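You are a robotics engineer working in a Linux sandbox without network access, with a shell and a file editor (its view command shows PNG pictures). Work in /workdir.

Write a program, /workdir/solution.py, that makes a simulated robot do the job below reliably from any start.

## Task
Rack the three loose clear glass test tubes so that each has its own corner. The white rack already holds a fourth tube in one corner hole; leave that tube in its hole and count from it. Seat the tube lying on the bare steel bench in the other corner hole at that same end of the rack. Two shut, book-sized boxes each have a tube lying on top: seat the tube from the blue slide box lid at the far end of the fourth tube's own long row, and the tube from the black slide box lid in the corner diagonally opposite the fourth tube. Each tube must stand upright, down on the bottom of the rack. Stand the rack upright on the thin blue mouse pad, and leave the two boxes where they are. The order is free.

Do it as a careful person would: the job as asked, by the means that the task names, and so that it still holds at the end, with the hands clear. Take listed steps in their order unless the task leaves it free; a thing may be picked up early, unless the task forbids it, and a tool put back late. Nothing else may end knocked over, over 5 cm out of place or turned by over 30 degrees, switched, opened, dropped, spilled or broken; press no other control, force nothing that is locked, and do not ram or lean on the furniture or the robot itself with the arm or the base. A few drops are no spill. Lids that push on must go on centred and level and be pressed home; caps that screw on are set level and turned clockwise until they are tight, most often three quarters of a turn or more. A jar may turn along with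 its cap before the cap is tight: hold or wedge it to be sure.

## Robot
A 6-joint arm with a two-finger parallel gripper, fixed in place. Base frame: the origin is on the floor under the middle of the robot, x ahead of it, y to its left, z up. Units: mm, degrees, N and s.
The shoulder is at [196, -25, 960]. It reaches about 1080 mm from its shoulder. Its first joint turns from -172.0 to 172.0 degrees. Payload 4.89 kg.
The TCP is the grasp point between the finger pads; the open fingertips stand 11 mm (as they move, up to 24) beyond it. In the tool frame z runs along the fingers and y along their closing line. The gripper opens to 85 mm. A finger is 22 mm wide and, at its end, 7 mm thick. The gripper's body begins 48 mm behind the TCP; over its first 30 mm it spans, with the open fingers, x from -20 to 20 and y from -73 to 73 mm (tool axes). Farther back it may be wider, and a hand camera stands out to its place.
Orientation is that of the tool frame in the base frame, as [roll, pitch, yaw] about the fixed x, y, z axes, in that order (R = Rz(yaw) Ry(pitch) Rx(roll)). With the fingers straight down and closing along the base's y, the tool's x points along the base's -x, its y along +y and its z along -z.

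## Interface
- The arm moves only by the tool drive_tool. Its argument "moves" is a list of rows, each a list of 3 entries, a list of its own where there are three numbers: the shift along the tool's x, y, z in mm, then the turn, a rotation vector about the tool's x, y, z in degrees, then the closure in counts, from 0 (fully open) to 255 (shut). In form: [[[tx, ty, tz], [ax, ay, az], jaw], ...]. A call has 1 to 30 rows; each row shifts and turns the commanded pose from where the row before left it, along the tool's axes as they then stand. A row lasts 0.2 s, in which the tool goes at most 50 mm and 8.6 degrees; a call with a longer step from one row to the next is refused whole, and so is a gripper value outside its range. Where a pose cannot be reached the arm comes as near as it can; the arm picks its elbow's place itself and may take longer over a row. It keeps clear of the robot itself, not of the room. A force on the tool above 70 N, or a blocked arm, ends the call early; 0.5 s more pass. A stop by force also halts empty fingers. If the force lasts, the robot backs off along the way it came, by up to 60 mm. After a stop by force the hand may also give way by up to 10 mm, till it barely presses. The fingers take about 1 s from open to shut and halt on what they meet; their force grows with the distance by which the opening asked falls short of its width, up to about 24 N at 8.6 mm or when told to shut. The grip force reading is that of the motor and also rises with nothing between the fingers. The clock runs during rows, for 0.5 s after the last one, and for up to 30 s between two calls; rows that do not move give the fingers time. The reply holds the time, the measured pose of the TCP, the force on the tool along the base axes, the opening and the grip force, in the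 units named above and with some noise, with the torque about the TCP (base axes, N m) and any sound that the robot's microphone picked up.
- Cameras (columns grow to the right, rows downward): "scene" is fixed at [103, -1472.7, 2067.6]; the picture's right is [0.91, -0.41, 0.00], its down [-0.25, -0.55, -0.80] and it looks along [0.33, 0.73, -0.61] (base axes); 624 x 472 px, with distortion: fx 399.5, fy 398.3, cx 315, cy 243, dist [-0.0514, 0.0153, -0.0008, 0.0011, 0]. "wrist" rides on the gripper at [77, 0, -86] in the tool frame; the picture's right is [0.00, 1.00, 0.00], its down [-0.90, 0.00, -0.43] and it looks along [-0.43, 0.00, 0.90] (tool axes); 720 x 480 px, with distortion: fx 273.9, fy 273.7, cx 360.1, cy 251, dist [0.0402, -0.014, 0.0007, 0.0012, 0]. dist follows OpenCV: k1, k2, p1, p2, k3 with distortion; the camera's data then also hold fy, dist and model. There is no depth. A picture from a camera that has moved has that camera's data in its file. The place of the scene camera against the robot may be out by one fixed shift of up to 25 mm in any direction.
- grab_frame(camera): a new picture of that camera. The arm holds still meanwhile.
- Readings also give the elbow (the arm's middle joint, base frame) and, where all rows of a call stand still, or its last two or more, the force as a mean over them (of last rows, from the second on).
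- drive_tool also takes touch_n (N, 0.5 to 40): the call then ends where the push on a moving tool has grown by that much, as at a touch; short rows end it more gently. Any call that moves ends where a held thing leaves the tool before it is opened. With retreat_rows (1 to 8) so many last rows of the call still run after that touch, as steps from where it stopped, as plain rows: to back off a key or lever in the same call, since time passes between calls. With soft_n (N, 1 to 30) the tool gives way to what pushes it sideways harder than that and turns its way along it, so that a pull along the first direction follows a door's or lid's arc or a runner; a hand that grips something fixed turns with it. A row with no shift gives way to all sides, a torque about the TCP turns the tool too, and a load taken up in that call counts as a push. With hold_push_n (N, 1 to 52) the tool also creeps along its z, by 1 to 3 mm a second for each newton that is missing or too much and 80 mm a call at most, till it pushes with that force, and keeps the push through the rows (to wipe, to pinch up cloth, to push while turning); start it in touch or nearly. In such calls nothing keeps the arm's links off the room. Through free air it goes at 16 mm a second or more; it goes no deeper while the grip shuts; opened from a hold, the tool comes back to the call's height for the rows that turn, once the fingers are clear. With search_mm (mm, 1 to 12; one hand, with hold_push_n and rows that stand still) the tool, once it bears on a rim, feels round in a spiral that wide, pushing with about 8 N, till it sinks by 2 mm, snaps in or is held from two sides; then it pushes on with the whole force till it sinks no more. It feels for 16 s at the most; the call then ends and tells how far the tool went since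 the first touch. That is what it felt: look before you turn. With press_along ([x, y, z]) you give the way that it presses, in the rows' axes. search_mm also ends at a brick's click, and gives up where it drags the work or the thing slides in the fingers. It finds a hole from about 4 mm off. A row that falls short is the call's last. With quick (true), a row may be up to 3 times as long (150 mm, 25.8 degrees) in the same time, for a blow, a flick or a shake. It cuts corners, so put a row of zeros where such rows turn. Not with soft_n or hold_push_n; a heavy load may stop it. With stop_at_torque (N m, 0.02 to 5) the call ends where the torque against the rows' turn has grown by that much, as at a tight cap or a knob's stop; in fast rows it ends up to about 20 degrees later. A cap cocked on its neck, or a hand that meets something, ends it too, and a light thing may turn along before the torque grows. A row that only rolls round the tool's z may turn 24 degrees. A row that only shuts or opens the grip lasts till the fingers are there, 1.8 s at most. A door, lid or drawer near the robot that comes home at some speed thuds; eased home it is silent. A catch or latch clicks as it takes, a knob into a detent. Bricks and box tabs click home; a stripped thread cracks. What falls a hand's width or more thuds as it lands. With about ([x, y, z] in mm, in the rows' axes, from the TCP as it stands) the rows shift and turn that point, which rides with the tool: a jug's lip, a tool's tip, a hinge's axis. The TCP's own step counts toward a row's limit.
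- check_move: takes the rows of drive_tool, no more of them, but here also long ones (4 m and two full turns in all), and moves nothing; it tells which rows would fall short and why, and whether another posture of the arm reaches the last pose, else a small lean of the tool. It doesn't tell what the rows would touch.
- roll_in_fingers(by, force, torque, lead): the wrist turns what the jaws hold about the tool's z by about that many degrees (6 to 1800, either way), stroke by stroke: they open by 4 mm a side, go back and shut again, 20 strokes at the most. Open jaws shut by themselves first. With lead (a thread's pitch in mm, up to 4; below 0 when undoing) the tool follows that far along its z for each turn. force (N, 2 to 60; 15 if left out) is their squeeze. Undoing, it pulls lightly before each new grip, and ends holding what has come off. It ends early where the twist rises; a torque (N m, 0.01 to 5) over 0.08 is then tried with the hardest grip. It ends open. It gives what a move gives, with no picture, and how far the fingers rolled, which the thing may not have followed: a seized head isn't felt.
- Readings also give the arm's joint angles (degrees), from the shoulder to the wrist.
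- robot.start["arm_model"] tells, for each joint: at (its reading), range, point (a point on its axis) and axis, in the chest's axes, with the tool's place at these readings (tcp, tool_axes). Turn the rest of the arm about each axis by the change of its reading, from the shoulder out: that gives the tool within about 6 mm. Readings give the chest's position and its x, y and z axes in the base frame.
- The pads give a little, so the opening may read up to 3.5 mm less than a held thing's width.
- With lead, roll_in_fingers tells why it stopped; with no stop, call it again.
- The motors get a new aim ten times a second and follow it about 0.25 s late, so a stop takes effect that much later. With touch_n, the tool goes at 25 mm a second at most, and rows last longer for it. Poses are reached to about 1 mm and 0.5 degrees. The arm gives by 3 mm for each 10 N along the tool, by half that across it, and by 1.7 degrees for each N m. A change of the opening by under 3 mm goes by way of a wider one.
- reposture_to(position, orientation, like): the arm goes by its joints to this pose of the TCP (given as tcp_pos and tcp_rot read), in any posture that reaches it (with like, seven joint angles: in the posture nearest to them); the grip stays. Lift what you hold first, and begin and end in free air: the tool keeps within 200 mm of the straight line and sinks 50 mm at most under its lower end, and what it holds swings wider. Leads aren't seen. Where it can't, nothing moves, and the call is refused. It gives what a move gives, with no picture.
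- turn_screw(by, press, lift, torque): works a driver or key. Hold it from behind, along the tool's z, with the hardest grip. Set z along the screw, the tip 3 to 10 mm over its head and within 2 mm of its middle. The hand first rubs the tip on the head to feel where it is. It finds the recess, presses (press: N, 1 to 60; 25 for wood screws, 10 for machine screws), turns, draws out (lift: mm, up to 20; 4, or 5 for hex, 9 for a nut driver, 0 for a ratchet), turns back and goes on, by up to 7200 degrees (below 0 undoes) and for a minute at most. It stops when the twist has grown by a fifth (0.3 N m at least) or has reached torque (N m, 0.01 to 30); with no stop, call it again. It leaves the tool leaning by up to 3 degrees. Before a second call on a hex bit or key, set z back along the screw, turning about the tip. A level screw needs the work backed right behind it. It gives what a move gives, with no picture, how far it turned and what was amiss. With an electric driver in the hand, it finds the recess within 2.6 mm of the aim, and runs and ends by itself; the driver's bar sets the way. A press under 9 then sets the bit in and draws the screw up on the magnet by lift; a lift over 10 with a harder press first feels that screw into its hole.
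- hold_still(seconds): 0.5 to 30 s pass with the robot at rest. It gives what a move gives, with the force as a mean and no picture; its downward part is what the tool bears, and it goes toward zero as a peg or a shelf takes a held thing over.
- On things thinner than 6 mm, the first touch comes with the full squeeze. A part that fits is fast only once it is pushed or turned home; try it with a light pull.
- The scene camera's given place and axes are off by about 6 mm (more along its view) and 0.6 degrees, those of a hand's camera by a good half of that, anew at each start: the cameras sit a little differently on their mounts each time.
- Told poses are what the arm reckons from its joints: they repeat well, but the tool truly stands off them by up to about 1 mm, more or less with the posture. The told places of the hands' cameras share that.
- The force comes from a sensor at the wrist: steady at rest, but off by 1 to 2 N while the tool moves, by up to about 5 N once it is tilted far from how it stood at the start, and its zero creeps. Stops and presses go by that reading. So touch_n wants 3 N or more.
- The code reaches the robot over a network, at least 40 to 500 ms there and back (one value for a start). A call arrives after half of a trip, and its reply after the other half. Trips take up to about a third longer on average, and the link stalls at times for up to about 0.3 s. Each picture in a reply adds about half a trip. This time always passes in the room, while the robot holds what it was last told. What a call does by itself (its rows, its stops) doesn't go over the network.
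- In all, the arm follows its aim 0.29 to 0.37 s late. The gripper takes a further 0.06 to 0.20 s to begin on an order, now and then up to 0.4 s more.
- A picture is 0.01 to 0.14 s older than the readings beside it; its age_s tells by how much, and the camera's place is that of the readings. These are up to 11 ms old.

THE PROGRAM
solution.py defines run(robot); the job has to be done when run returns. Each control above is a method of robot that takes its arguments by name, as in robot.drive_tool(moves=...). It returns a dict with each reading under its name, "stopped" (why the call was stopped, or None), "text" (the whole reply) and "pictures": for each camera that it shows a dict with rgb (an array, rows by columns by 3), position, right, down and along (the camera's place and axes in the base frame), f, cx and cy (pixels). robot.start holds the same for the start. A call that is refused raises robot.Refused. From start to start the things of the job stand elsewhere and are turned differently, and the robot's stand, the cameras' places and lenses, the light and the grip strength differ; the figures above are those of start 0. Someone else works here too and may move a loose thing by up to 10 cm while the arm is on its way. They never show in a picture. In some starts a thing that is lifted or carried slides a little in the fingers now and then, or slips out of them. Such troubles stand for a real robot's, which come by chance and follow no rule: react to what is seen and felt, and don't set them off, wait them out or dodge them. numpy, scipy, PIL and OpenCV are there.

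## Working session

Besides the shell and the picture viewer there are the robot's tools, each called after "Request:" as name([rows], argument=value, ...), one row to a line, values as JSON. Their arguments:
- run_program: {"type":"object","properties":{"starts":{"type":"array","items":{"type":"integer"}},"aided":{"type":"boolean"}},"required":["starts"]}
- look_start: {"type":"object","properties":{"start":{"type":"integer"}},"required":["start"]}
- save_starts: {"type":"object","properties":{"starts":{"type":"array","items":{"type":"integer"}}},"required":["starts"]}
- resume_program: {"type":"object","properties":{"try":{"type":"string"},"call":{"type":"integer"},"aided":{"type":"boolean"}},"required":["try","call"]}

Start 0 reads:
time_s: 0.0
tcp_pos: [97.9, -527.0, 1126.3]
tcp_rot: [-180.0, -0.4, 179.8]
force: [0.0, 0.0, 0.0]
moment: [0.0, 0.0, 0.0]
gripper_width: 85.2
finger_force: 0.0
joint angles: [-100.4, 2.6, 0.0, 89.8, 92.5, 90.4, -100.2]
elbow: [62.9, -19.9, 1385.0]
chest position: [0.2, 0.0, 959.9]
chest axes: [[1.0, 0.0002, 0.0], [-0.0002, 1.0, 0.0], [0.0, 0.0, 1.0]]
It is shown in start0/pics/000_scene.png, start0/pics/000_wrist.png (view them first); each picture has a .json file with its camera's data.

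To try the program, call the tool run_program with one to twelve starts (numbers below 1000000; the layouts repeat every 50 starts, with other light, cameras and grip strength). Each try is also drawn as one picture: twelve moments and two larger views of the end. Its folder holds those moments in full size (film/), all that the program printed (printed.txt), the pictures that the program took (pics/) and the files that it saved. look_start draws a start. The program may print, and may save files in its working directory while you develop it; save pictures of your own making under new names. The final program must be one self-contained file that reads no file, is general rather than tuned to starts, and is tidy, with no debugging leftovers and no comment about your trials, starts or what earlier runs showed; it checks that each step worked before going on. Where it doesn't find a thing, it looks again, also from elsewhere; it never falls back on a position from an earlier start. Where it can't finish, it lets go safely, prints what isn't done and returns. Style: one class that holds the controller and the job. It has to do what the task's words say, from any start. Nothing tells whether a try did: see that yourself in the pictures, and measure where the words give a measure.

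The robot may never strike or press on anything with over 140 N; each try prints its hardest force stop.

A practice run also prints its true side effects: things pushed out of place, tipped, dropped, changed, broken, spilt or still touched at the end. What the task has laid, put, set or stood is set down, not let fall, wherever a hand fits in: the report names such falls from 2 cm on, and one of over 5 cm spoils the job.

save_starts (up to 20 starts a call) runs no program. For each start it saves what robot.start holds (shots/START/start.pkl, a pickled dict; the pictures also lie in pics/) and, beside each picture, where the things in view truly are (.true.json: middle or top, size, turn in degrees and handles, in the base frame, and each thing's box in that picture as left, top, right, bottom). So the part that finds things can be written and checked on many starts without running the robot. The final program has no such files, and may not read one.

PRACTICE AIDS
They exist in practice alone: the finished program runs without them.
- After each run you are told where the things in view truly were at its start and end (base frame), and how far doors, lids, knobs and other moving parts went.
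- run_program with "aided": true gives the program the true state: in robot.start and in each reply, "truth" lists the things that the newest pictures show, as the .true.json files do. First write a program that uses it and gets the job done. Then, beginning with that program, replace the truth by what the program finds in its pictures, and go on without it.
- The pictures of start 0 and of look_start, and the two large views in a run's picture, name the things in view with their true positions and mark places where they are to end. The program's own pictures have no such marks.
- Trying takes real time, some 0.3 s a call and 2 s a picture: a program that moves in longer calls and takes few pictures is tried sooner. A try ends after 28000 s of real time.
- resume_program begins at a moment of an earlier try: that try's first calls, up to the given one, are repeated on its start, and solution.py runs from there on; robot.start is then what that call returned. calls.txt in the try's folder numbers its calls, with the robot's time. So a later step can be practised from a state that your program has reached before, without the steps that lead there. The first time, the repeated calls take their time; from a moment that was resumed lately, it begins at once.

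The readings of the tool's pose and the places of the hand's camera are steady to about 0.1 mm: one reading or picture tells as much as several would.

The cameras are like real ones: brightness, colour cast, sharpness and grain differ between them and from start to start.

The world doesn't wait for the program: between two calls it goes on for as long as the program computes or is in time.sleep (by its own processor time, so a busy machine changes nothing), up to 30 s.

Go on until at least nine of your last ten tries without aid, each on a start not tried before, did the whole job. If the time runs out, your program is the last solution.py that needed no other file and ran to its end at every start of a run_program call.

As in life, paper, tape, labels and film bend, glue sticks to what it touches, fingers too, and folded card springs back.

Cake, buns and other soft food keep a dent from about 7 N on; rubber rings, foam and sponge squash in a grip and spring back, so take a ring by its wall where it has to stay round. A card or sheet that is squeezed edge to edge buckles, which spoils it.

```bash
cd /workdir; ls -laR . | head -50; cat start0/pics/*.json; nproc; python3 -V; pip list 2>/dev/null | head -50
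```

```text
.:
total 16
drwxr-xr-x  4 agent agent 4096 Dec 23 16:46 .
drwxr-xr-x 22 root  root  4096 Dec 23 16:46 ..
drwxr-xr-x  2 agent agent 4096 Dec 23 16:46 pics
drwxr-xr-x  3 agent agent 4096 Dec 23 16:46 start0

./pics:
total 8
drwxr-xr-x 2 agent agent 4096 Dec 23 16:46 .
drwxr-xr-x 4 agent agent 4096 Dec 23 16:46 ..

./start0:
total 12
drwxr-xr-x 3 agent agent 4096 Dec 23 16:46 .
drwxr-xr-x 4 agent agent 4096 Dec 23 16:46 ..
drwxr-xr-x 2 agent agent 4096 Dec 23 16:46 pics

./start0/pics:
total 1008
drwxr-xr-x 2 agent agent   4096 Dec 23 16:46 .
drwxr-xr-x 3 agent agent   4096 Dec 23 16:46 ..
-rw-r--r-- 1 agent agent    277 Jan  1  1970 000_scene.json
-rw-r--r-- 1 agent agent 477554 Jan  1  1970 000_scene.png
-rw-r--r-- 1 agent agent    272 Jan  1  1970 000_wrist.json
-rw-r--r-- 1 agent agent 534726 Jan  1  1970 000_wrist.png
{"position": [103.0, -1472.7, 2067.6], "right": [0.9126, -0.4089, 0.0], "down": [-0.2479, -0.5532, -0.7953], "along": [0.3252, 0.7258, -0.6062], "f": 399.5, "cx": 315.0, "cy": 243.0, "fy": 398.3, "dist": [-0.0514, 0.0153, -0.0008, 0.0011, 0], "model": "radial", "age_s": 0.038}{"position": [22.6, -526.1, 1212.9], "right": [0.0015, 1.0, -0.0005], "down": [0.9061, -0.0011, 0.4232], "along": [0.4232, -0.0012, -0.9061], "f": 273.9, "cx": 360.1, "cy": 251.0, "fy": 273.7, "dist": [0.0402, -0.014, 0.0007, 0.0012, 0], "model": "radial", "age_s": 0.046}2
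Python 3.13.15
```

View /workdir/start0/pics/000_scene.png

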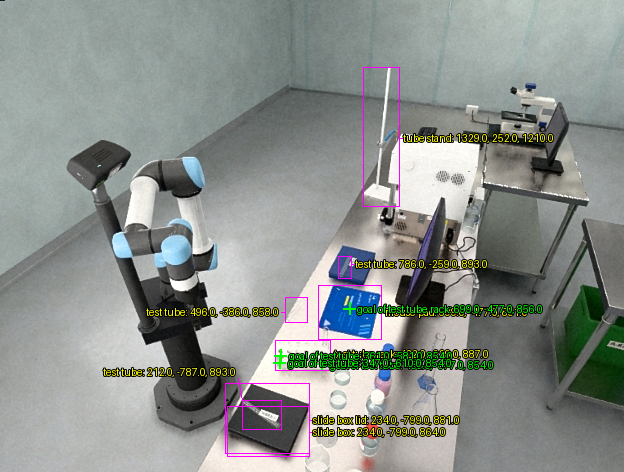

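View /workdir/start0/pics/000_wrist.png

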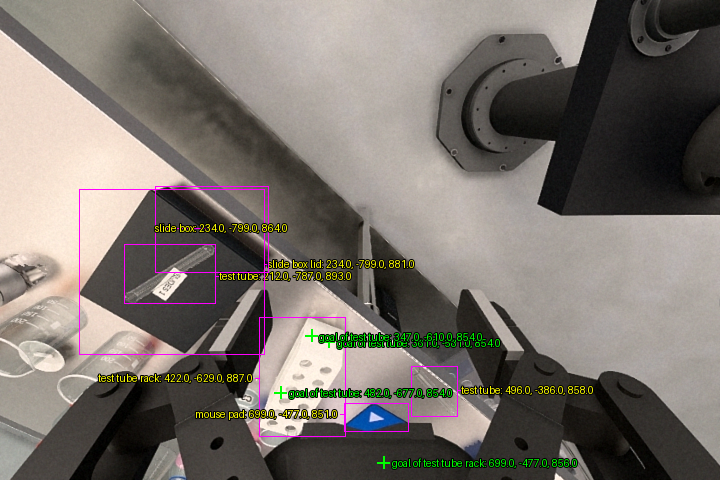

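Request:
save_starts(starts=[0,1,2,3,4,5,6,7,8,9,10,11,12,13,14,15,16,17,18,19])

```text
shots/0: start.pkl, pics/000_scene.true.json, pics/000_wrist.true.json
shots/1: start.pkl, pics/000_scene.true.json, pics/000_wrist.true.json
shots/2: start.pkl, pics/000_scene.true.json, pics/000_wrist.true.json
shots/3: start.pkl, pics/000_scene.true.json, pics/000_wrist.true.json
shots/4: start.pkl, pics/000_scene.true.json, pics/000_wrist.true.json
shots/5: start.pkl, pics/000_scene.true.json, pics/000_wrist.true.json
shots/6: start.pkl, pics/000_scene.true.json, pics/000_wrist.true.json
shots/7: start.pkl, pics/000_scene.true.json, pics/000_wrist.true.json
shots/8: start.pkl, pics/000_scene.true.json, pics/000_wrist.true.json
shots/9: start.pkl, pics/000_scene.true.json, pics/000_wrist.true.json
shots/10: start.pkl, pics/000_scene.true.json, pics/000_wrist.true.json
shots/11: start.pkl, pics/000_scene.true.json, pics/000_wrist.true.json
shots/12: start.pkl, pics/000_scene.true.json, pics/000_wrist.true.json
shots/13: start.pkl, pics/000_scene.true.json, pics/000_wrist.true.json
shots/14: start.pkl, pics/000_scene.true.json, pics/000_wrist.true.json
shots/15: start.pkl, pics/000_scene.true.json, pics/000_wrist.true.json
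shots/16: start.pkl, pics/000_scene.true.json, pics/000_wrist.true.json
shots/17: start.pkl, pics/000_scene.true.json, pics/000_wrist.true.json
shots/18: start.pkl, pics/000_scene.true.json, pics/000_wrist.true.json
shots/19: start.pkl, pics/000_scene.true.json, pics/000_wrist.true.json
```

```bash
cd /workdir; ls -R shots/0; cat shots/0/pics/000_scene.true.json; echo; cat shots/0/pics/000_wrist.true.json; python3 -c "
import pickle
s=pickle.load(open('shots/0/start.pkl','rb'))
for k,v in s.items():
    if k=='pictures':
        for c,p in v.items(): print(c,{a:(b if a!='rgb' else b.shape) for a,b in p.items()})
    else: print(k,v)
"; python3 -c "import cv2,scipy,numpy;print(cv2.__version__,scipy.__version__,numpy.__version__)"; python3 -c "import torch"; python3 -c "import sklearn"; python3 -c "import matplotlib"; which gcc g++ cc; free -g
```

```text
shots/0:
pics
start.pkl

shots/0/pics:
000_scene.json
000_scene.png
000_scene.true.json
000_wrist.json
000_wrist.png
000_wrist.true.json
{"time_s": 0.0, "things": [{"name": "test tube", "centre": [496.0, -386.0, 858.0], "size": [150.0, 17.0, 17.0], "yaw": -144.0, "tilt": 0, "foot_top_z": [850.0, 867.0], "box": [285, 297, 307, 322]}, {"name": "rack", "top": [482.0, -677.0, 854.0], "size": [4.0, 4.0], "yaw": 154.0}, {"name": "tube stand", "centre": [1329.0, 252.0, 1210.0], "size": [150.0, 245.0, 720.0], "yaw": -147.0, "tilt": 0, "foot_top_z": [850.0, 1570.0], "box": [363, 67, 399, 206]}, {"name": "test tube", "centre": [786.0, -259.0, 893.0], "size": [150.0, 17.0, 17.0], "yaw": -134.0, "tilt": 0, "foot_top_z": [884.0, 901.0], "box": [338, 256, 351, 278]}, {"name": "rack", "top": [361.0, -581.0, 854.0], "size": [4.0, 4.0], "yaw": 154.0}, {"name": "test tube", "centre": [212.0, -787.0, 893.0], "size": [150.0, 17.0, 17.0], "yaw":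 -59.0, "tilt": 0, "foot_top_z": [884.0, 901.0], "box": [242, 400, 281, 429]}, {"name": "rack", "top": [347.0, -610.0, 854.0], "size": [4.0, 4.0], "yaw": 154.0}, {"name": "test tube rack", "centre": [422.0, -629.0, 887.0], "size": [192.0, 68.0, 75.0], "yaw": 154.0, "tilt": 0, "foot_top_z": [850.0, 925.0], "box": [275, 340, 330, 370]}, {"name": "mouse pad", "centre": [699.0, -477.0, 851.0], "size": [256.0, 214.0, 3.0], "yaw": -130.0, "tilt": 0, "foot_top_z": [850.0, 853.0], "box": [318, 285, 381, 339]}, {"name": "slide box lid", "centre": [234.0, -799.0, 881.0], "size": [212.0, 167.0, 6.0], "yaw": -45.0, "tilt": 0, "foot_top_z": [878.0, 884.0], "box": [225, 383, 309, 453]}, {"name": "slide box", "centre": [234.0, -799.0, 864.0], "size": [210.0, 165.0, 28.0], "yaw": -45.0, "tilt": 0, "foot_top_z": [850.0, 878.0], "box": [227, 406, 309, 456]}]}
{"time_s": 0.0, "things": [{"name": "test tube", "centre": [496.0, -386.0, 858.0], "size": [150.0, 17.0, 17.0], "yaw": -144.0, "tilt": 0, "foot_top_z": [850.0, 867.0], "box": [411, 366, 457, 416]}, {"name": "rack", "top": [482.0, -677.0, 854.0], "size": [4.0, 4.0], "yaw": 154.0}, {"name": "tube stand", "centre": [1329.0, 252.0, 1210.0], "size": [150.0, 245.0, 720.0], "yaw": -147.0, "tilt": 0, "foot_top_z": [850.0, 1570.0]}, {"name": "test tube", "centre": [786.0, -259.0, 893.0], "size": [150.0, 17.0, 17.0], "yaw": -134.0, "tilt": 0, "foot_top_z": [884.0, 901.0]}, {"name": "rack", "top": [361.0, -581.0, 854.0], "size": [4.0, 4.0], "yaw": 154.0}, {"name": "test tube", "centre": [212.0, -787.0, 893.0], "size": [150.0, 17.0, 17.0], "yaw": -59.0, "tilt": 0, "foot_top_z": [884.0, 901.0], "box": [124, 244, 215, 303]}, {"name": "rack", "top": [347.0, -610.0, 854.0], "size": [4.0, 4.0], "yaw": 154.0}, {"name": "test tube rack", "centre": [422.0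, -629.0, 887.0], "size": [192.0, 68.0, 75.0], "yaw": 154.0, "tilt": 0, "foot_top_z": [850.0, 925.0], "box": [259, 317, 345, 436]}, {"name": "mouse pad", "centre": [699.0, -477.0, 851.0], "size": [256.0, 214.0, 3.0], "yaw": -130.0, "tilt": 0, "foot_top_z": [850.0, 853.0], "box": [344, 403, 408, 431]}, {"name": "slide box lid", "centre": [234.0, -799.0, 881.0], "size": [212.0, 167.0, 6.0], "yaw": -45.0, "tilt": 0, "foot_top_z": [878.0, 884.0], "box": [79, 189, 264, 354]}, {"name": "slide box", "centre": [234.0, -799.0, 864.0], "size": [210.0, 165.0, 28.0], "yaw": -45.0, "tilt": 0, "foot_top_z": [850.0, 878.0], "box": [155, 186, 268, 272]}]}stopped None
text time_s: 0.0
tcp_pos: [97.9, -527.0, 1126.3]
tcp_rot: [-180.0, -0.4, 179.8]
force: [0.0, 0.0, 0.0]
moment: [0.0, 0.0, 0.0]
gripper_width: 85.2
finger_force: 0.0
joint angles: [-100.4, 2.6, 0.0, 89.8, 92.5, 90.4, -100.2]
elbow: [62.9, -19.9, 1385.0]
chest position: [0.2, 0.0, 959.9]
chest axes: [[1.0, 0.0002, 0.0], [-0.0002, 1.0, 0.0], [0.0, 0.0, 1.0]]
time_s 0.0
tcp_pos [97.9, -527.0, 1126.3]
tcp_rot [-180.0, -0.4, 179.8]
force [0.0, 0.0, 0.0]
moment [0.0, 0.0, 0.0]
gripper_width 85.2
finger_force 0.0
joint angles [-100.4, 2.6, 0.0, 89.8, 92.5, 90.4, -100.2]
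elbow [62.9, -19.9, 1385.0]
chest position [0.2, 0.0, 959.9]
chest axes [[1.0, 0.0002, 0.0], [-0.0002, 1.0, 0.0], [0.0, 0.0, 1.0]]
scene {'position': array([  103. , -1472.7,  2067.6]), 'right': array([ 0.9126, -0.4089,  0.    ]), 'down': array([-0.2479, -0.5532, -0.7953]), 'along': array([ 0.3252,  0.7258, -0.6062]), 'f': 399.5, 'cx': 315.0, 'cy': 243.0, 'fy': 398.3, 'dist': array([-0.0514,  0.0153, -0.0008,  0.0011,  0.    ]), 'model': 'radial', 'age_s': 0.038, 'rgb': (472, 624, 3)}
wrist {'position': array([  22.6, -526.1, 1212.9]), 'right': array([ 1.5e-03,  1.0e+00, -5.0e-04]), 'down': array([ 0.9061, -0.0011,  0.4232]), 'along': array([ 0.4232, -0.0012, -0.9061]), 'f': 273.9, 'cx': 360.1, 'cy': 251.0, 'fy': 273.7, 'dist': array([ 0.0402, -0.014 ,  0.0007,  0.0012,  0.    ]), 'model': 'radial', 'age_s': 0.046, 'rgb': (480, 720, 3)}
arm_model {'at': [-100.42, 2.6, 0.0, 89.79, 92.47, 90.37, -100.24], 'range': [[-170.0, 170.0], [-95.0, 112.0], [0.0, 0.0], [2.0, 164.0], [-66.0, 273.0], [-170.0, 170.0], [-175.0, 175.0]], 'point': [[60.0, 0.0, 0.0], [195.7, -25.0, 0.0], [195.7, -25.0, 0.0], [63.4, -20.2, 424.6], [-7.4, -405.5, 408.2], [117.5, -428.4, 408.2], [98.7, -526.8, 308.3]], 'axis': [[0.0, 0.0, 1.0], [0.9835, -0.1808, 0.0], [0.0, 0.0, 0.0], [0.9835, -0.1808, 0.0], [-0.9835, 0.1808, 0.0], [0.1808, 0.9835, -0.0013], [-0.0066, -0.0001, -1.0]], 'slides': [False, False, False, False, False, False, False], 'tcp': [97.8, -526.8, 166.3], 'tool_axes': [[-1.0, 0.0031, 0.0066], [0.0031, 1.0, -0.0001], [-0.0066, -0.0001, -1.0]]}
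4.12.0 1.16.1 2.3.5
               total        used        free      shared  buff/cache   available
Mem:               3           0           3           0           0           3
Swap:              0           0           0Traceback (most recent call last):
  File "<string>", line 1, in <module>
    import torch
ModuleNotFoundError: No module named 'torch'
Traceback (most recent call last):
  File "<string>", line 1, in <module>
    import sklearn
ModuleNotFoundError: No module named 'sklearn'
Traceback (most recent call last):
  File "<string>", line 1, in <module>
    import matplotlib
ModuleNotFoundError: No module named 'matplotlib'
which: no gcc in (/usr/local/sbin:/usr/local/bin:/usr/sbin:/usr/bin:/sbin:/bin)
which: no g++ in (/usr/local/sbin:/usr/local/bin:/usr/sbin:/usr/bin:/sbin:/bin)
which: no cc in (/usr/local/sbin:/usr/local/bin:/usr/sbin:/usr/bin:/sbin:/bin)
```

Request:
save_starts(starts=[20,21,22,23,24,25,26,27,28,29])

```text
shots/20: start.pkl, pics/000_scene.true.json, pics/000_wrist.true.json
shots/21: start.pkl, pics/000_scene.true.json, pics/000_wrist.true.json
shots/22: start.pkl, pics/000_scene.true.json, pics/000_wrist.true.json
shots/23: start.pkl, pics/000_scene.true.json, pics/000_wrist.true.json
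shots/24: start.pkl, pics/000_scene.true.json, pics/000_wrist.true.json
shots/25: start.pkl, pics/000_scene.true.json, pics/000_wrist.true.json
shots/26: start.pkl, pics/000_scene.true.json, pics/000_wrist.true.json
shots/27: start.pkl, pics/000_scene.true.json, pics/000_wrist.true.json
shots/28: start.pkl, pics/000_scene.true.json, pics/000_wrist.true.json
shots/29: start.pkl, pics/000_scene.true.json, pics/000_wrist.true.json
```

```bash
cd /workdir; mkdir -p dev; cat > dev/mont.py <<'E'
import pickle,cv2,numpy as np,sys
def load(i): return pickle.load(open(f'/workdir/shots/{i}/start.pkl','rb'))
for cam in ('scene','wrist'):
  for k in range(0,30,6):
    ims=[]
    for i in range(k,k+6):
        im=load(i)['pictures'][cam]['rgb'][:,:,::-1].copy()
        cv2.putText(im,f'{i} {im.shape}',(5,20),0,0.6,(0,0,255),2)
        ims.append(cv2.resize(im,(624,472)) if cam=='scene' else cv2.resize(im,(660,440)))
    cv2.imwrite(f'dev/m_{cam}_{k}.png',np.vstack([np.hstack(ims[:3]),np.hstack(ims[3:])]))
E
python3 dev/mont.py; python3 - <<'E'
import json,pickle
for i in range(30):
    s=pickle.load(open(f'/workdir/shots/{i}/start.pkl','rb'))
    print(i,s['tcp_pos'],s['tcp_rot'],s['joint angles'],s['chest position'],s['pictures']['scene']['position'],s['pictures']['scene']['f'],s['pictures']['wrist']['f'])
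    for t in json.load(open(f'/workdir/shots/{i}/pics/000_scene.true.json'))['things']:
        if t['name']!='rack' and i<8: print('    ',t['name'],t.get('centre'),t['size'],t['yaw'],t.get('tilt'))
E
```

```text
0 [97.9, -527.0, 1126.3] [-180.0, -0.4, 179.8] [-100.4, 2.6, 0.0, 89.8, 92.5, 90.4, -100.2] [0.2, 0.0, 959.9] [  103.  -1472.7  2067.6] 399.5 273.9
     test tube [496.0, -386.0, 858.0] [150.0, 17.0, 17.0] -144.0 0
     tube stand [1329.0, 252.0, 1210.0] [150.0, 245.0, 720.0] -147.0 0
     test tube [786.0, -259.0, 893.0] [150.0, 17.0, 17.0] -134.0 0
     test tube [212.0, -787.0, 893.0] [150.0, 17.0, 17.0] -59.0 0
     test tube rack [422.0, -629.0, 887.0] [192.0, 68.0, 75.0] 154.0 0
     mouse pad [699.0, -477.0, 851.0] [256.0, 214.0, 3.0] -130.0 0
     slide box lid [234.0, -799.0, 881.0] [212.0, 167.0, 6.0] -45.0 0
     slide box [234.0, -799.0, 864.0] [210.0, 165.0, 28.0] -45.0 0
1 [242.0, -508.3, 1159.7] [180.0, 0.0, 180.0] [-84.6, 4.2, 0.0, 83.1, 87.4, 90.0, -84.6] [0.0, 0.0, 960.0] [1539.3 -959.6 2087.4] 370.7 273.9
     test tube [514.0, -394.0, 858.0] [150.0, 17.0, 17.0] 36.0 0
     tube stand [1525.0, 104.0, 1210.0] [150.0, 245.0, 720.0] -135.0 0
     test tube [769.0, -252.0, 893.0] [150.0, 17.0, 17.0] -176.0 0
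     test tube [217.0, -759.0, 893.0] [150.0, 17.0, 17.0] -86.0 0
     test tube rack [386.0, -663.0, 887.0] [192.0, 68.0, 75.0] 66.0 0
     mouse pad [643.0, -486.0, 851.0] [256.0, 214.0, 3.0] -133.0 0
     test tube [373.0, -744.0, 929.0] [150.0, 17.0, 17.0] -46.0 91
     slide box lid [233.0, -799.0, 881.0] [212.0, 167.0, 6.0] -45.0 0
     slide box [233.0, -799.0, 864.0] [210.0, 165.0, 28.0] -45.0 0
2 [353.3, -365.1, 1121.0] [-180.0, 0.0, -180.0] [-67.9, -5.8, 0.0, 98.7, 92.9, 90.0, -67.9] [0.3, -0.0, 960.1] [ 798.3 1147.6 2153.7] 555.3 273.9
     test tube [591.0, -284.0, 858.0] [150.0, 17.0, 17.0] 31.0 0
     tube stand [1372.0, 169.0, 1210.0] [150.0, 245.0, 720.0] -127.0 0
     test tube [852.0, -199.0, 892.0] [150.0, 17.0, 17.0] 170.0 0
     test tube [177.0, -734.0, 893.0] [150.0, 17.0, 17.0] -90.0 0
     test tube rack [424.0, -566.0, 887.0] [192.0, 68.0, 75.0] 45.0 0
     mouse pad [664.0, -441.0, 851.0] [256.0, 214.0, 3.0] -130.0 0
     test tube [384.0, -636.0, 929.0] [150.0, 17.0, 17.0] -67.0 91
     sample cup [552.0, -665.0, 868.0] [57.0, 56.0, 36.0] -138.0 0
3 [233.5, -367.2, 1122.6] [-179.9, 0.0, -179.9] [-84.0, -14.9, 0.0, 105.8, 91.0, 90.0, -84.1] [-0.1, -0.1, 959.9] [1936.3 -350.3 1908.4] 425.5 273.9
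     test tube [542.0, -377.0, 858.0] [150.0, 17.0, 17.0] -121.0 0
     tube stand [1534.0, 41.0, 1210.0] [150.0, 245.0, 720.0] -139.0 0
     test tube [827.0, -284.0, 893.0] [150.0, 17.0, 17.0] -168.0 0
     test tube [284.0, -783.0, 893.0] [150.0, 17.0, 17.0] 143.0 0
     test tube rack [398.0, -608.0, 887.0] [192.0, 68.0, 75.0] 93.0 0
     mouse pad [699.0, -477.0, 851.0] [256.0, 214.0, 3.0] -130.0 0
     test tube [423.0, -686.0, 929.0] [150.0, 17.0, 17.0] -19.0 91
4 [43.5, -544.1, 1089.5] [-180.0, 0.0, -180.0] [-106.0, 5.3, 0.0, 92.3, 97.6, 90.0, -106.0] [0.1, 0.1, 960.0] [1768.3 -603.9 2123.9] 365.0 273.9
     test tube [578.0, -299.0, 858.0] [150.0, 17.0, 17.0] -131.0 0
     tube stand [1561.0, 140.0, 1210.0] [150.0, 245.0, 720.0] -135.0 0
     test tube [873.0, -233.0, 893.0] [150.0, 17.0, 17.0] -67.0 0
     test tube [229.0, -771.0, 893.0] [150.0, 17.0, 17.0] -96.0 0
     test tube rack [454.0, -529.0, 887.0] [192.0, 68.0, 75.0] 77.0 0
     mouse pad [734.0, -441.0, 851.0] [256.0, 214.0, 3.0] -130.0 0
     slide box lid [269.0, -764.0, 881.0] [212.0, 167.0, 6.0] -45.0 0
     slide box [269.0, -764.0, 864.0] [210.0, 165.0, 28.0] -45.0 0
     test tube [457.0, -610.0, 929.0] [150.0, 17.0, 17.0] -35.0 91
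5 [89.8, -541.5, 1156.5] [-180.0, 0.0, -180.0] [-101.2, 4.6, 0.0, 83.2, 87.8, 90.0, -101.2] [0.0, 0.1, 960.1] [ 868.9 1063.6 2143.6] 501.5 273.9
     test tube [582.0, -350.0, 858.0] [150.0, 17.0, 17.0] -160.0 0
     tube stand [1448.0, 33.0, 1210.0] [150.0, 245.0, 720.0] -109.0 0
     test tube [793.0, -238.0, 893.0] [150.0, 17.0, 17.0] -137.0 0
     test tube [213.0, -746.0, 892.0] [150.0, 17.0, 17.0] -47.0 0
     test tube rack [424.0, -636.0, 887.0] [192.0, 68.0, 75.0] 45.0 0
     mouse pad [664.0, -512.0, 851.0] [256.0, 214.0, 3.0] -130.0 0
     test tube [384.0, -707.0, 929.0] [150.0, 17.0, 17.0] -67.0 91
     slide box lid [198.0, -834.0, 881.0] [212.0, 167.0, 6.0] -45.0 0
     slide box [198.0, -834.0, 864.0] [210.0, 165.0, 28.0] -45.0 0
6 [51.4, -558.2, 1135.6] [-179.9, 0.0, -180.0] [-104.8, 6.7, 0.0, 84.0, 90.8, 90.0, -104.8] [0.0, -0.1, 960.1] [1198.7  798.1 1934.4] 415.4 273.9
     test tube [501.0, -409.0, 858.0] [150.0, 17.0, 17.0] 70.0 0
     tube stand [1525.0, 104.0, 1210.0] [150.0, 245.0, 720.0] -135.0 0
     test tube [791.0, -218.0, 892.0] [150.0, 17.0, 17.0] 10.0 0
     test tube [214.0, -763.0, 893.0] [150.0, 17.0, 17.0] 5.0 0
     test tube rack [383.0, -650.0, 887.0] [192.0, 68.0, 75.0] 137.0 0
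     mouse pad [699.0, -477.0, 851.0] [256.0, 214.0, 3.0] -130.0 0
     slide box lid [234.0, -799.0, 881.0] [212.0, 167.0, 6.0] -45.0 0
     slide box [234.0, -799.0, 864.0] [210.0, 165.0, 28.0] -45.0 0
7 [410.6, -381.5, 1169.6] [-180.0, 0.0, -180.0] [-62.4, 1.2, 0.0, 84.9, 86.1, 90.0, -62.4] [0.0, 0.1, 959.9] [1364.5  686.5 1913.9] 435.7 273.9
     test tube [553.0, -331.0, 858.0] [150.0, 17.0, 17.0] 25.0 0
     tube stand [1533.0, 23.0, 1210.0] [150.0, 245.0, 720.0] -138.0 0
     test tube [815.0, -288.0, 893.0] [150.0, 17.0, 17.0] -136.0 0
     test tube [200.0, -824.0, 893.0] [150.0, 17.0, 17.0] -132.0 0
     test tube rack [359.0, -619.0, 887.0] [192.0, 68.0, 75.0] 88.0 0
     mouse pad [664.0, -512.0, 851.0] [256.0, 214.0, 3.0] -130.0 0
     test tube [378.0, -699.0, 929.0] [150.0, 17.0, 17.0] -24.0 91
8 [400.9, -192.7, 1126.5] [-179.9, -0.1, 180.0] [-49.4, -17.0, 0.0, 106.7, 89.8, 90.1, -49.4] [0.0, -0.1, 960.0] [1888.7 -305.8 2063.1] 401.9 273.9
9 [378.6, -442.3, 1165.2] [180.0, 0.0, -180.0] [-68.5, 5.0, 0.0, 81.5, 86.5, 90.0, -68.5] [0.0, 0.1, 960.0] [ 921.9  758.8 2098.9] 380.1 273.9
10 [395.0, -247.7, 1097.4] [-180.0, 0.0, 180.0] [-55.2, -13.1, 0.0, 108.1, 95.1, 90.0, -55.2] [-0.0, 0.0, 960.0] [  814.7 -1394.5  1914.9] 379.1 273.9
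11 [584.7, -166.2, 1135.2] [180.0, -0.1, 180.0] [-31.6, 5.7, 0.0, 85.1, 90.8, 90.0, -31.6] [-0.2, 0.1, 960.0] [-421.1 -982.6 2055.2] 403.1 273.9
12 [440.1, -230.4, 1102.4] [-179.9, -0.1, -180.0] [-48.7, -9.0, 0.0, 104.1, 95.2, 90.2, -48.6] [-0.2, 0.1, 959.9] [1574.  -588.2 2139. ] 376.4 273.9
13 [312.5, -436.1, 1091.8] [-180.0, 0.0, 180.0] [-75.3, -0.4, 0.0, 97.9, 97.4, 90.0, -75.4] [-0.1, 0.2, 959.8] [-759.8 -627.7 1684.3] 551.0 273.9
14 [88.2, -478.9, 1141.0] [180.0, 0.0, 180.0] [-102.8, -4.2, 0.0, 94.3, 90.1, 90.0, -102.8] [0.1, -0.1, 959.9] [1773.8  158.8 1998.5] 503.4 273.9
15 [415.5, -398.7, 1094.4] [180.0, 0.0, -180.0] [-62.8, 3.8, 0.0, 93.2, 97.0, 90.0, -62.8] [-0.0, 0.1, 959.9] [  612.1 -1653.8  2135.7] 463.4 273.9
16 [410.0, -389.8, 1171.9] [-180.0, 0.0, -180.0] [-62.9, 2.1, 0.0, 83.6, 85.7, 90.0, -62.9] [-0.2, 0.1, 960.0] [  760.8 -1296.2  2006.3] 376.4 273.9
17 [342.6, -468.4, 1171.9] [-179.9, 0.1, 180.0] [-73.1, 5.3, 0.0, 80.2, 85.6, 89.9, -73.1] [0.0, 0.1, 960.0] [-510.7 -441.8 1515.5] 478.1 273.9
18 [409.3, -360.8, 1124.1] [-180.0, 0.0, -180.0] [-61.4, -1.0, 0.0, 93.8, 92.7, 90.0, -61.4] [0.1, -0.0, 960.0] [ 702.2  800.4 2034.9] 383.5 273.9
19 [174.3, -415.2, 1120.9] [-179.9, 0.1, -180.0] [-92.8, -11.3, 0.0, 103.3, 92.2, 89.9, -92.8] [-0.0, 0.1, 959.9] [  718.3 -1572.5  1439.1] 402.5 273.9
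20 [582.1, -96.5, 1085.3] [-180.0, 0.0, -180.0] [-25.1, 3.5, 0.0, 94.9, 98.4, 90.0, -25.1] [0.1, -0.2, 959.9] [1741.9 -481.1 2067.9] 385.8 273.9
21 [25.2, -555.7, 1133.0] [-180.0, 0.0, -180.0] [-107.5, 6.5, 0.0, 84.5, 91.1, 90.0, -107.5] [0.1, -0.0, 960.0] [1008.6 1038.7 1532.9] 408.8 273.9
22 [-27.1, -558.9, 1161.1] [180.0, 0.0, -179.9] [-112.6, 7.8, 0.0, 78.9, 86.8, 90.0, -112.6] [-0.0, -0.2, 960.0] [  968.4 -1360.5  1983.1] 364.7 273.9
23 [376.0, -334.0, 1069.3] [179.8, 0.0, 180.0] [-63.5, -6.1, 0.0, 106.5, 100.3, 89.9, -63.5] [-0.0, 0.0, 960.0] [  954.2 -1267.4  1851. ] 410.7 273.9
24 [91.9, -528.1, 1168.0] [-180.0, 0.0, -179.9] [-101.2, 2.8, 0.0, 83.4, 86.2, 90.0, -101.3] [-0.1, 0.2, 959.9] [  422.9 -1457.4  1594.8] 406.5 273.9
25 [143.9, -415.0, 1147.9] [-180.0, 0.0, 180.0] [-97.0, -12.2, 0.0, 100.1, 87.9, 90.0, -97.0] [-0.1, 0.0, 960.0] [1738.3 -529.2 2140.5] 389.1 273.9
26 [265.4, -493.2, 1163.0] [179.9, 0.0, 180.0] [-82.0, 3.5, 0.0, 83.4, 86.8, 90.0, -82.0] [0.1, 0.0, 960.2] [  647.7 -1330.6  2031.9] 329.8 273.9
27 [356.4, -409.4, 1154.7] [180.0, 0.0, -180.0] [-69.5, -0.6, 0.0, 88.9, 88.3, 90.0, -69.4] [-0.0, 0.0, 960.0] [1313.7  567.2 2118. ] 454.8 273.9
28 [548.1, -237.9, 1116.5] [-179.9, 0.0, -180.0] [-40.3, 4.7, 0.0, 89.0, 93.7, 90.0, -40.3] [0.0, 0.2, 960.0] [  921.  -1634.8  2067.7] 519.0 273.9
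29 [553.7, -233.9, 1101.8] [-180.0, 0.0, -179.9] [-39.5, 5.3, 0.0, 90.4, 95.8, 90.0, -39.6] [-0.1, -0.1, 959.8] [1370.5  591.3 2042.5] 492.3 273.9
```

View /workdir/dev/m_scene_0.png

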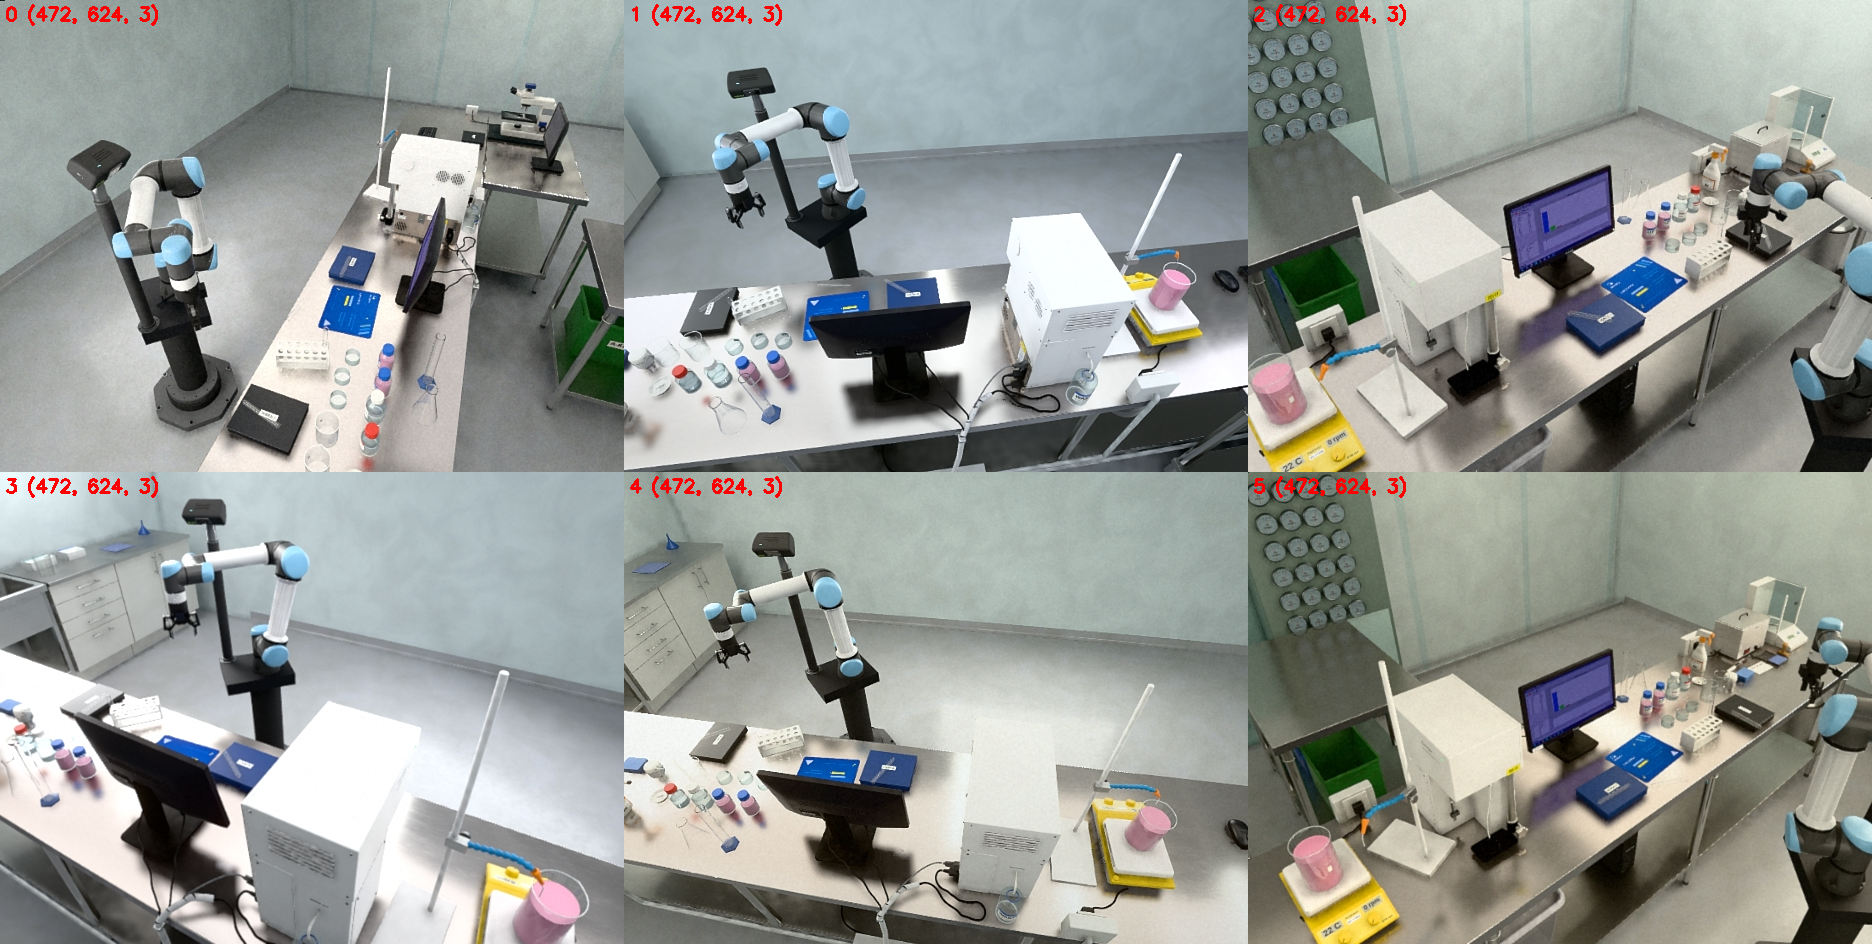

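View /workdir/dev/m_wrist_0.png

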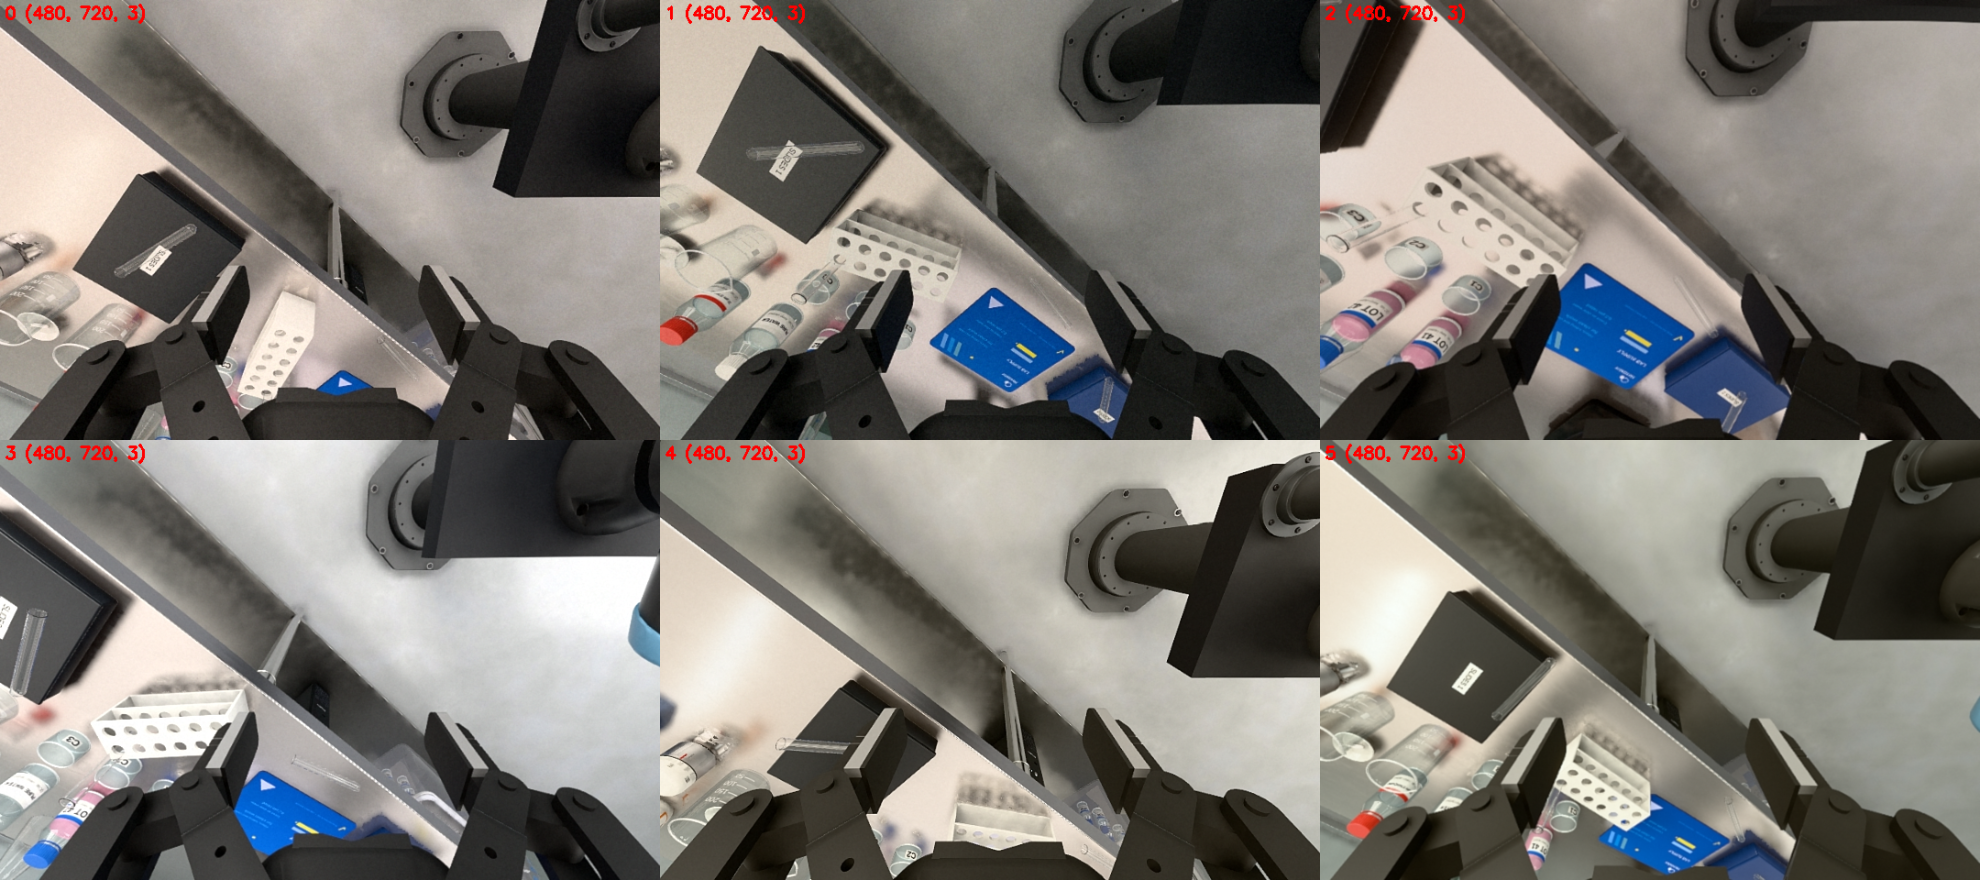

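```bash
cd /workdir; python3 - <<'E'
import json,pickle,numpy as np
def uv(c): return (round((c[0]+c[1])/2**.5),round((c[0]-c[1])/2**.5))
names={}
for i in range(30):
    T=[]
    for cam in ('scene','wrist'):
        for t in json.load(open(f'/workdir/shots/{i}/pics/000_{cam}.true.json'))['things']:
            t.pop('box',None)
            if t not in T: T.append(t)
    o=[]
    rack=[t for t in T if t['name']=='test tube rack'][0]
    a=np.radians(rack['yaw']);R=np.array([[np.cos(a),np.sin(a)],[-np.sin(a),np.cos(a)]])
    for t in T:
        names.setdefault(t['name'],[]).append(t)
        if t['name']=='rack': o.append('g'+str(np.round(R@(np.array(t['top'][:2])-rack['centre'][:2])).astype(int)))
        elif t['name']=='test tube' and t['tilt']>45: o.append('4th'+str(np.round(R@(np.array(t['centre'][:2])-rack['centre'][:2])).astype(int))+str(t['tilt']))
        elif t['name'] in('test tube','test tube rack','mouse pad','slide box'): o.append(f"{t['name'][-4:]}{uv(t['centre'])}{int(t['yaw']-45+180)%360-180}")
    print(i,*o)
for n,l in names.items():
    print(n,len(l),set(tuple(t['size']) for t in l), set(tuple(t.get('foot_top_z',())) for t in l), [uv(t['centre']) for t in l[:5] if 'centre' in t])
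E
```

```text
0 tube(78, 624)171 g[-75  17] tube(373, 739)-179 g[ 76 -16] tube(-407, 706)-104 g[76 16] rack(-146, 743)109  pad(157, 832)-175  box(-400, 730)-90
1 tube(85, 642)-9 g[-75  16] tube(366, 722)139 g[ 75 -17] tube(-383, 690)-131 g[75 16] rack(-196, 742)21  pad(111, 798)-178 4th[-79 -21]91  box(-400, 730)-90
2 tube(217, 619)-14 g[-75  16] tube(462, 743)125 g[ 76 -16] tube(-394, 644)-135 g[76 16] rack(-100, 700)0  pad(158, 781)-175 4th[-78 -21]91
3 tube(117, 650)-166 g[-75  16] tube(384, 786)147 g[ 75 -15] tube(-353, 754)98 g[75 17] rack(-148, 711)48  pad(157, 832)-175 4th[-79 -21]91
4 tube(197, 620)-176 g[-76  16] tube(453, 782)-112 g[ 76 -16] tube(-383, 707)-141 g[75 15] rack(-53, 695)32  pad(207, 831)-175  box(-350, 730)-90 4th[-78 -21]91
5 tube(164, 659)155 g[-75  16] tube(392, 729)178 g[ 76 -16] tube(-377, 678)-92 g[75 16] rack(-150, 750)0  pad(107, 832)-175 4th[-78 -22]91  box(-450, 730)-90
6 tube(65, 643)25 g[-75  16] tube(405, 713)-35 g[ 76 -15] tube(-388, 691)-40 g[76 16] rack(-189, 730)92  pad(157, 832)-175  box(-400, 730)-90
7 tube(157, 625)-20 g[-76  15] tube(373, 780)179 g[ 75 -16] tube(-441, 724)-177 g[76 16] rack(-184, 692)43  pad(107, 832)-175 4th[-79 -22]91
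8 tube(173, 680)-161 tube(412, 826)-122 g[ 76 -16] tube(-340, 829)120 g[76 15] rack(-150, 786)87  pad(207, 882)-175
9 tube(204, 681)172 g[-76  16] tube(519, 750)70 g[ 76 -16] tube(-377, 747)-105 g[76 16] rack(-50, 750)0  pad(207, 831)-175 4th[-78 -21]91
10 tube(62, 660)-176 g[-75  16] tube(292, 790)-93 g[ 75 -16] tube(-470, 748)-120 g[76 16] rack(-147, 689)66  pad(112, 824)94 4th[-79 -21]91
11 tube(195, 612)5 g[-74  16] tube(368, 748)20 g[ 75 -16] tube(-400, 775)85 g[76 15] rack(-100, 724)61  pad(157, 832)-175  box(420, 759)-180
12 tube(142, 698)-158 g[-75  16] tube(410, 786)36 tube(-371, 760)86 rack(-185, 746)146  pad(106, 880)92 4th[-79 -21]91
13 tube(185, 718)164 g[-75  16] tube(467, 781)129 tube(-381, 754)21 g[76 16] rack(-156, 770)11  pad(157, 881)-175 4th[-78 -22]91
14 tube(40, 694)-41 tube(325, 804)-145 g[ 75 -16] tube(-470, 734)127 g[76 16] rack(-150, 718)26  pad(107, 882)-175 4th[-79 -20]91
15 tube(212, 706)-142 g[-75  17] tube(384, 812)94 g[ 76 -16] tube(-331, 731)144 g[76 16] rack(-124, 778)142  pad(141, 927)0 4th[-79 -21]91
16 tube(180, 660)-180 g[-76  16] tube(443, 800)-23 g[ 75 -17] tube(-330, 716)161 g[76 16] rack(-156, 715)127  pad(207, 831)-175 4th[-79 -21]91
17 tube(-35, 683)-8 g[-76  16] tube(342, 836)-109 tube(-471, 758)12 g[76 16] rack(-150, 800)0  pad(126, 888)-94 4th[-78 -21]91
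18 tube(75, 653)32 g[-76  16] tube(375, 771)-95 g[ 75 -16] tube(-465, 683)-82 g[76 16] rack(-100, 750)0  pad(157, 832)-175 4th[-79 -21]91
19 tube(185, 617)-3 g[-75  15] tube(400, 757)74 g[ 76 -16] tube(-371, 710)18 g[75 16] rack(-158, 713)126  pad(218, 828)96 4th[-79 -22]91  box(-350, 730)-90
20 tube(164, 626)171 tube(385, 691)-60 g[ 75 -16] tube(-416, 712)-71 rack(-151, 683)41  pad(107, 781)-175  box(371, 710)-180
21 tube(69, 585)17 g[-75  16] tube(424, 740)-69 g[ 75 -15] tube(-397, 680)-117 g[76 17] rack(-159, 760)4  pad(123, 861)-92  box(-400, 680)-90 4th[-78 -21]91
22 tube(86, 640)21 g[-76  17] tube(371, 745)98 g[ 75 -16] tube(-419, 684)-129 g[76 16] rack(-204, 787)-178  pad(120, 882)85
23 tube(241, 695)39 g[-75  17] tube(532, 828)54 g[ 76 -16] tube(-280, 731)-92 g[75 17] rack(-76, 772)78  pad(207, 882)-175 4th[-79 -20]91
24 tube(112, 581)158 g[-75  16] tube(436, 689)61 g[ 75 -15] tube(-395, 647)-154 g[75 16] rack(-151, 666)126  pad(98, 905)88  box(-400, 680)-90 4th[-79 -21]91
25 tube(62, 663)176 g[-76  16] tube(349, 806)-69 g[ 76 -16] tube(-356, 743)50 g[75 16] rack(-115, 797)88  pad(157, 881)-175
26 tube(100, 698)165 g[-75  17] tube(328, 827)69 g[ 75 -17] tube(-412, 817)-66 g[75 16] rack(-217, 838)162  pad(88, 888)-179 4th[-79 -20]91
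27 tube(182, 674)16 g[-75  17] tube(462, 812)143 g[ 75 -16] tube(-387, 754)13 g[75 17] rack(-134, 779)57  pad(157, 881)-175 4th[-79 -20]91
28 tube(108, 627)176 g[-75  15] tube(443, 727)5 g[ 76 -16] tube(-386, 694)-49 g[76 16] rack(-172, 709)161  pad(157, 832)-175  box(420, 759)-180 4th[-78 -22]91
29 tube(74, 651)149 tube(375, 799)19 g[ 76 -17] tube(-403, 781)112 g[76 15] rack(-211, 743)48  pad(173, 839)-90  box(420, 759)-180
test tube 112 {(150.0, 17.0, 17.0)} {(850.0, 867.0), (849.0, 867.0), (853.0, 1004.0), (884.0, 901.0)} [(78, 624), (373, 739), (-407, 706), (85, 642), (366, 722)]
rack 81 {(4.0, 4.0)} {()} []
tube stand 30 {(150.0, 245.0, 720.0)} {(850.0, 1570.0)} [(1118, 762), (1152, 1005), (1090, 851), (1114, 1056), (1203, 1005)]
test tube rack 30 {(192.0, 68.0, 75.0)} {(850.0, 925.0)} [(-146, 743), (-196, 742), (-100, 700), (-148, 711), (-53, 695)]
mouse pad 30 {(256.0, 214.0, 3.0)} {(850.0, 853.0)} [(157, 832), (111, 798), (158, 781), (157, 832), (207, 831)]
slide box lid 13 {(212.0, 167.0, 6.0)} {(878.0, 884.0)} [(-400, 730), (-400, 730), (-350, 730), (-450, 730), (-400, 730)]
slide box 12 {(210.0, 165.0, 28.0)} {(850.0, 878.0)} [(-400, 730), (-400, 730), (-350, 730), (-450, 730), (-400, 730)]
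sample cup 3 {(57.0, 56.0, 36.0)} {(850.0, 886.0)} [(-80, 861), (-120, 900), (-30, 910)]
```

Request:
look_start(start=2)

```text
time_s: 0.0
tcp_pos: [353.3, -365.1, 1121.0]
tcp_rot: [-180.0, 0.0, -180.0]
force: [0.0, 0.0, 0.0]
moment: [0.0, 0.0, 0.0]
gripper_width: 85.2
finger_force: 0.0
joint angles: [-67.9, -5.8, 0.0, 98.7, 92.9, 90.0, -67.9]
elbow: [50.1, 42.0, 1383.1]
chest position: [0.3, -0.0, 960.1]
chest axes: [[1.0, 0.0002, 0.0], [-0.0002, 1.0, 0.0], [0.0, 0.0, 1.0]]
pictures: runs/003_start2/pics/000_scene.png, runs/003_start2/pics/000_wrist.png
```

View /workdir/runs/003_start2/pics/000_wrist.png

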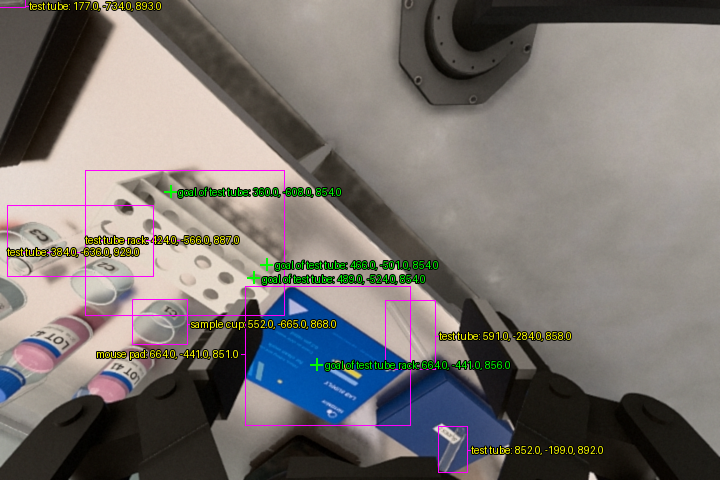

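```bash
cd /workdir; python3 - <<'E'
import cv2
a=cv2.imread('shots/2/pics/000_wrist.png')[130:370,60:460]
b=cv2.imread('shots/3/pics/000_wrist.png')[170:410,0:400]
import numpy as np
cv2.imwrite('dev/a.png',cv2.resize(np.vstack([a,b]),None,fx=3,fy=3,interpolation=cv2.INTER_CUBIC))
E
```

```text
(no output)
```

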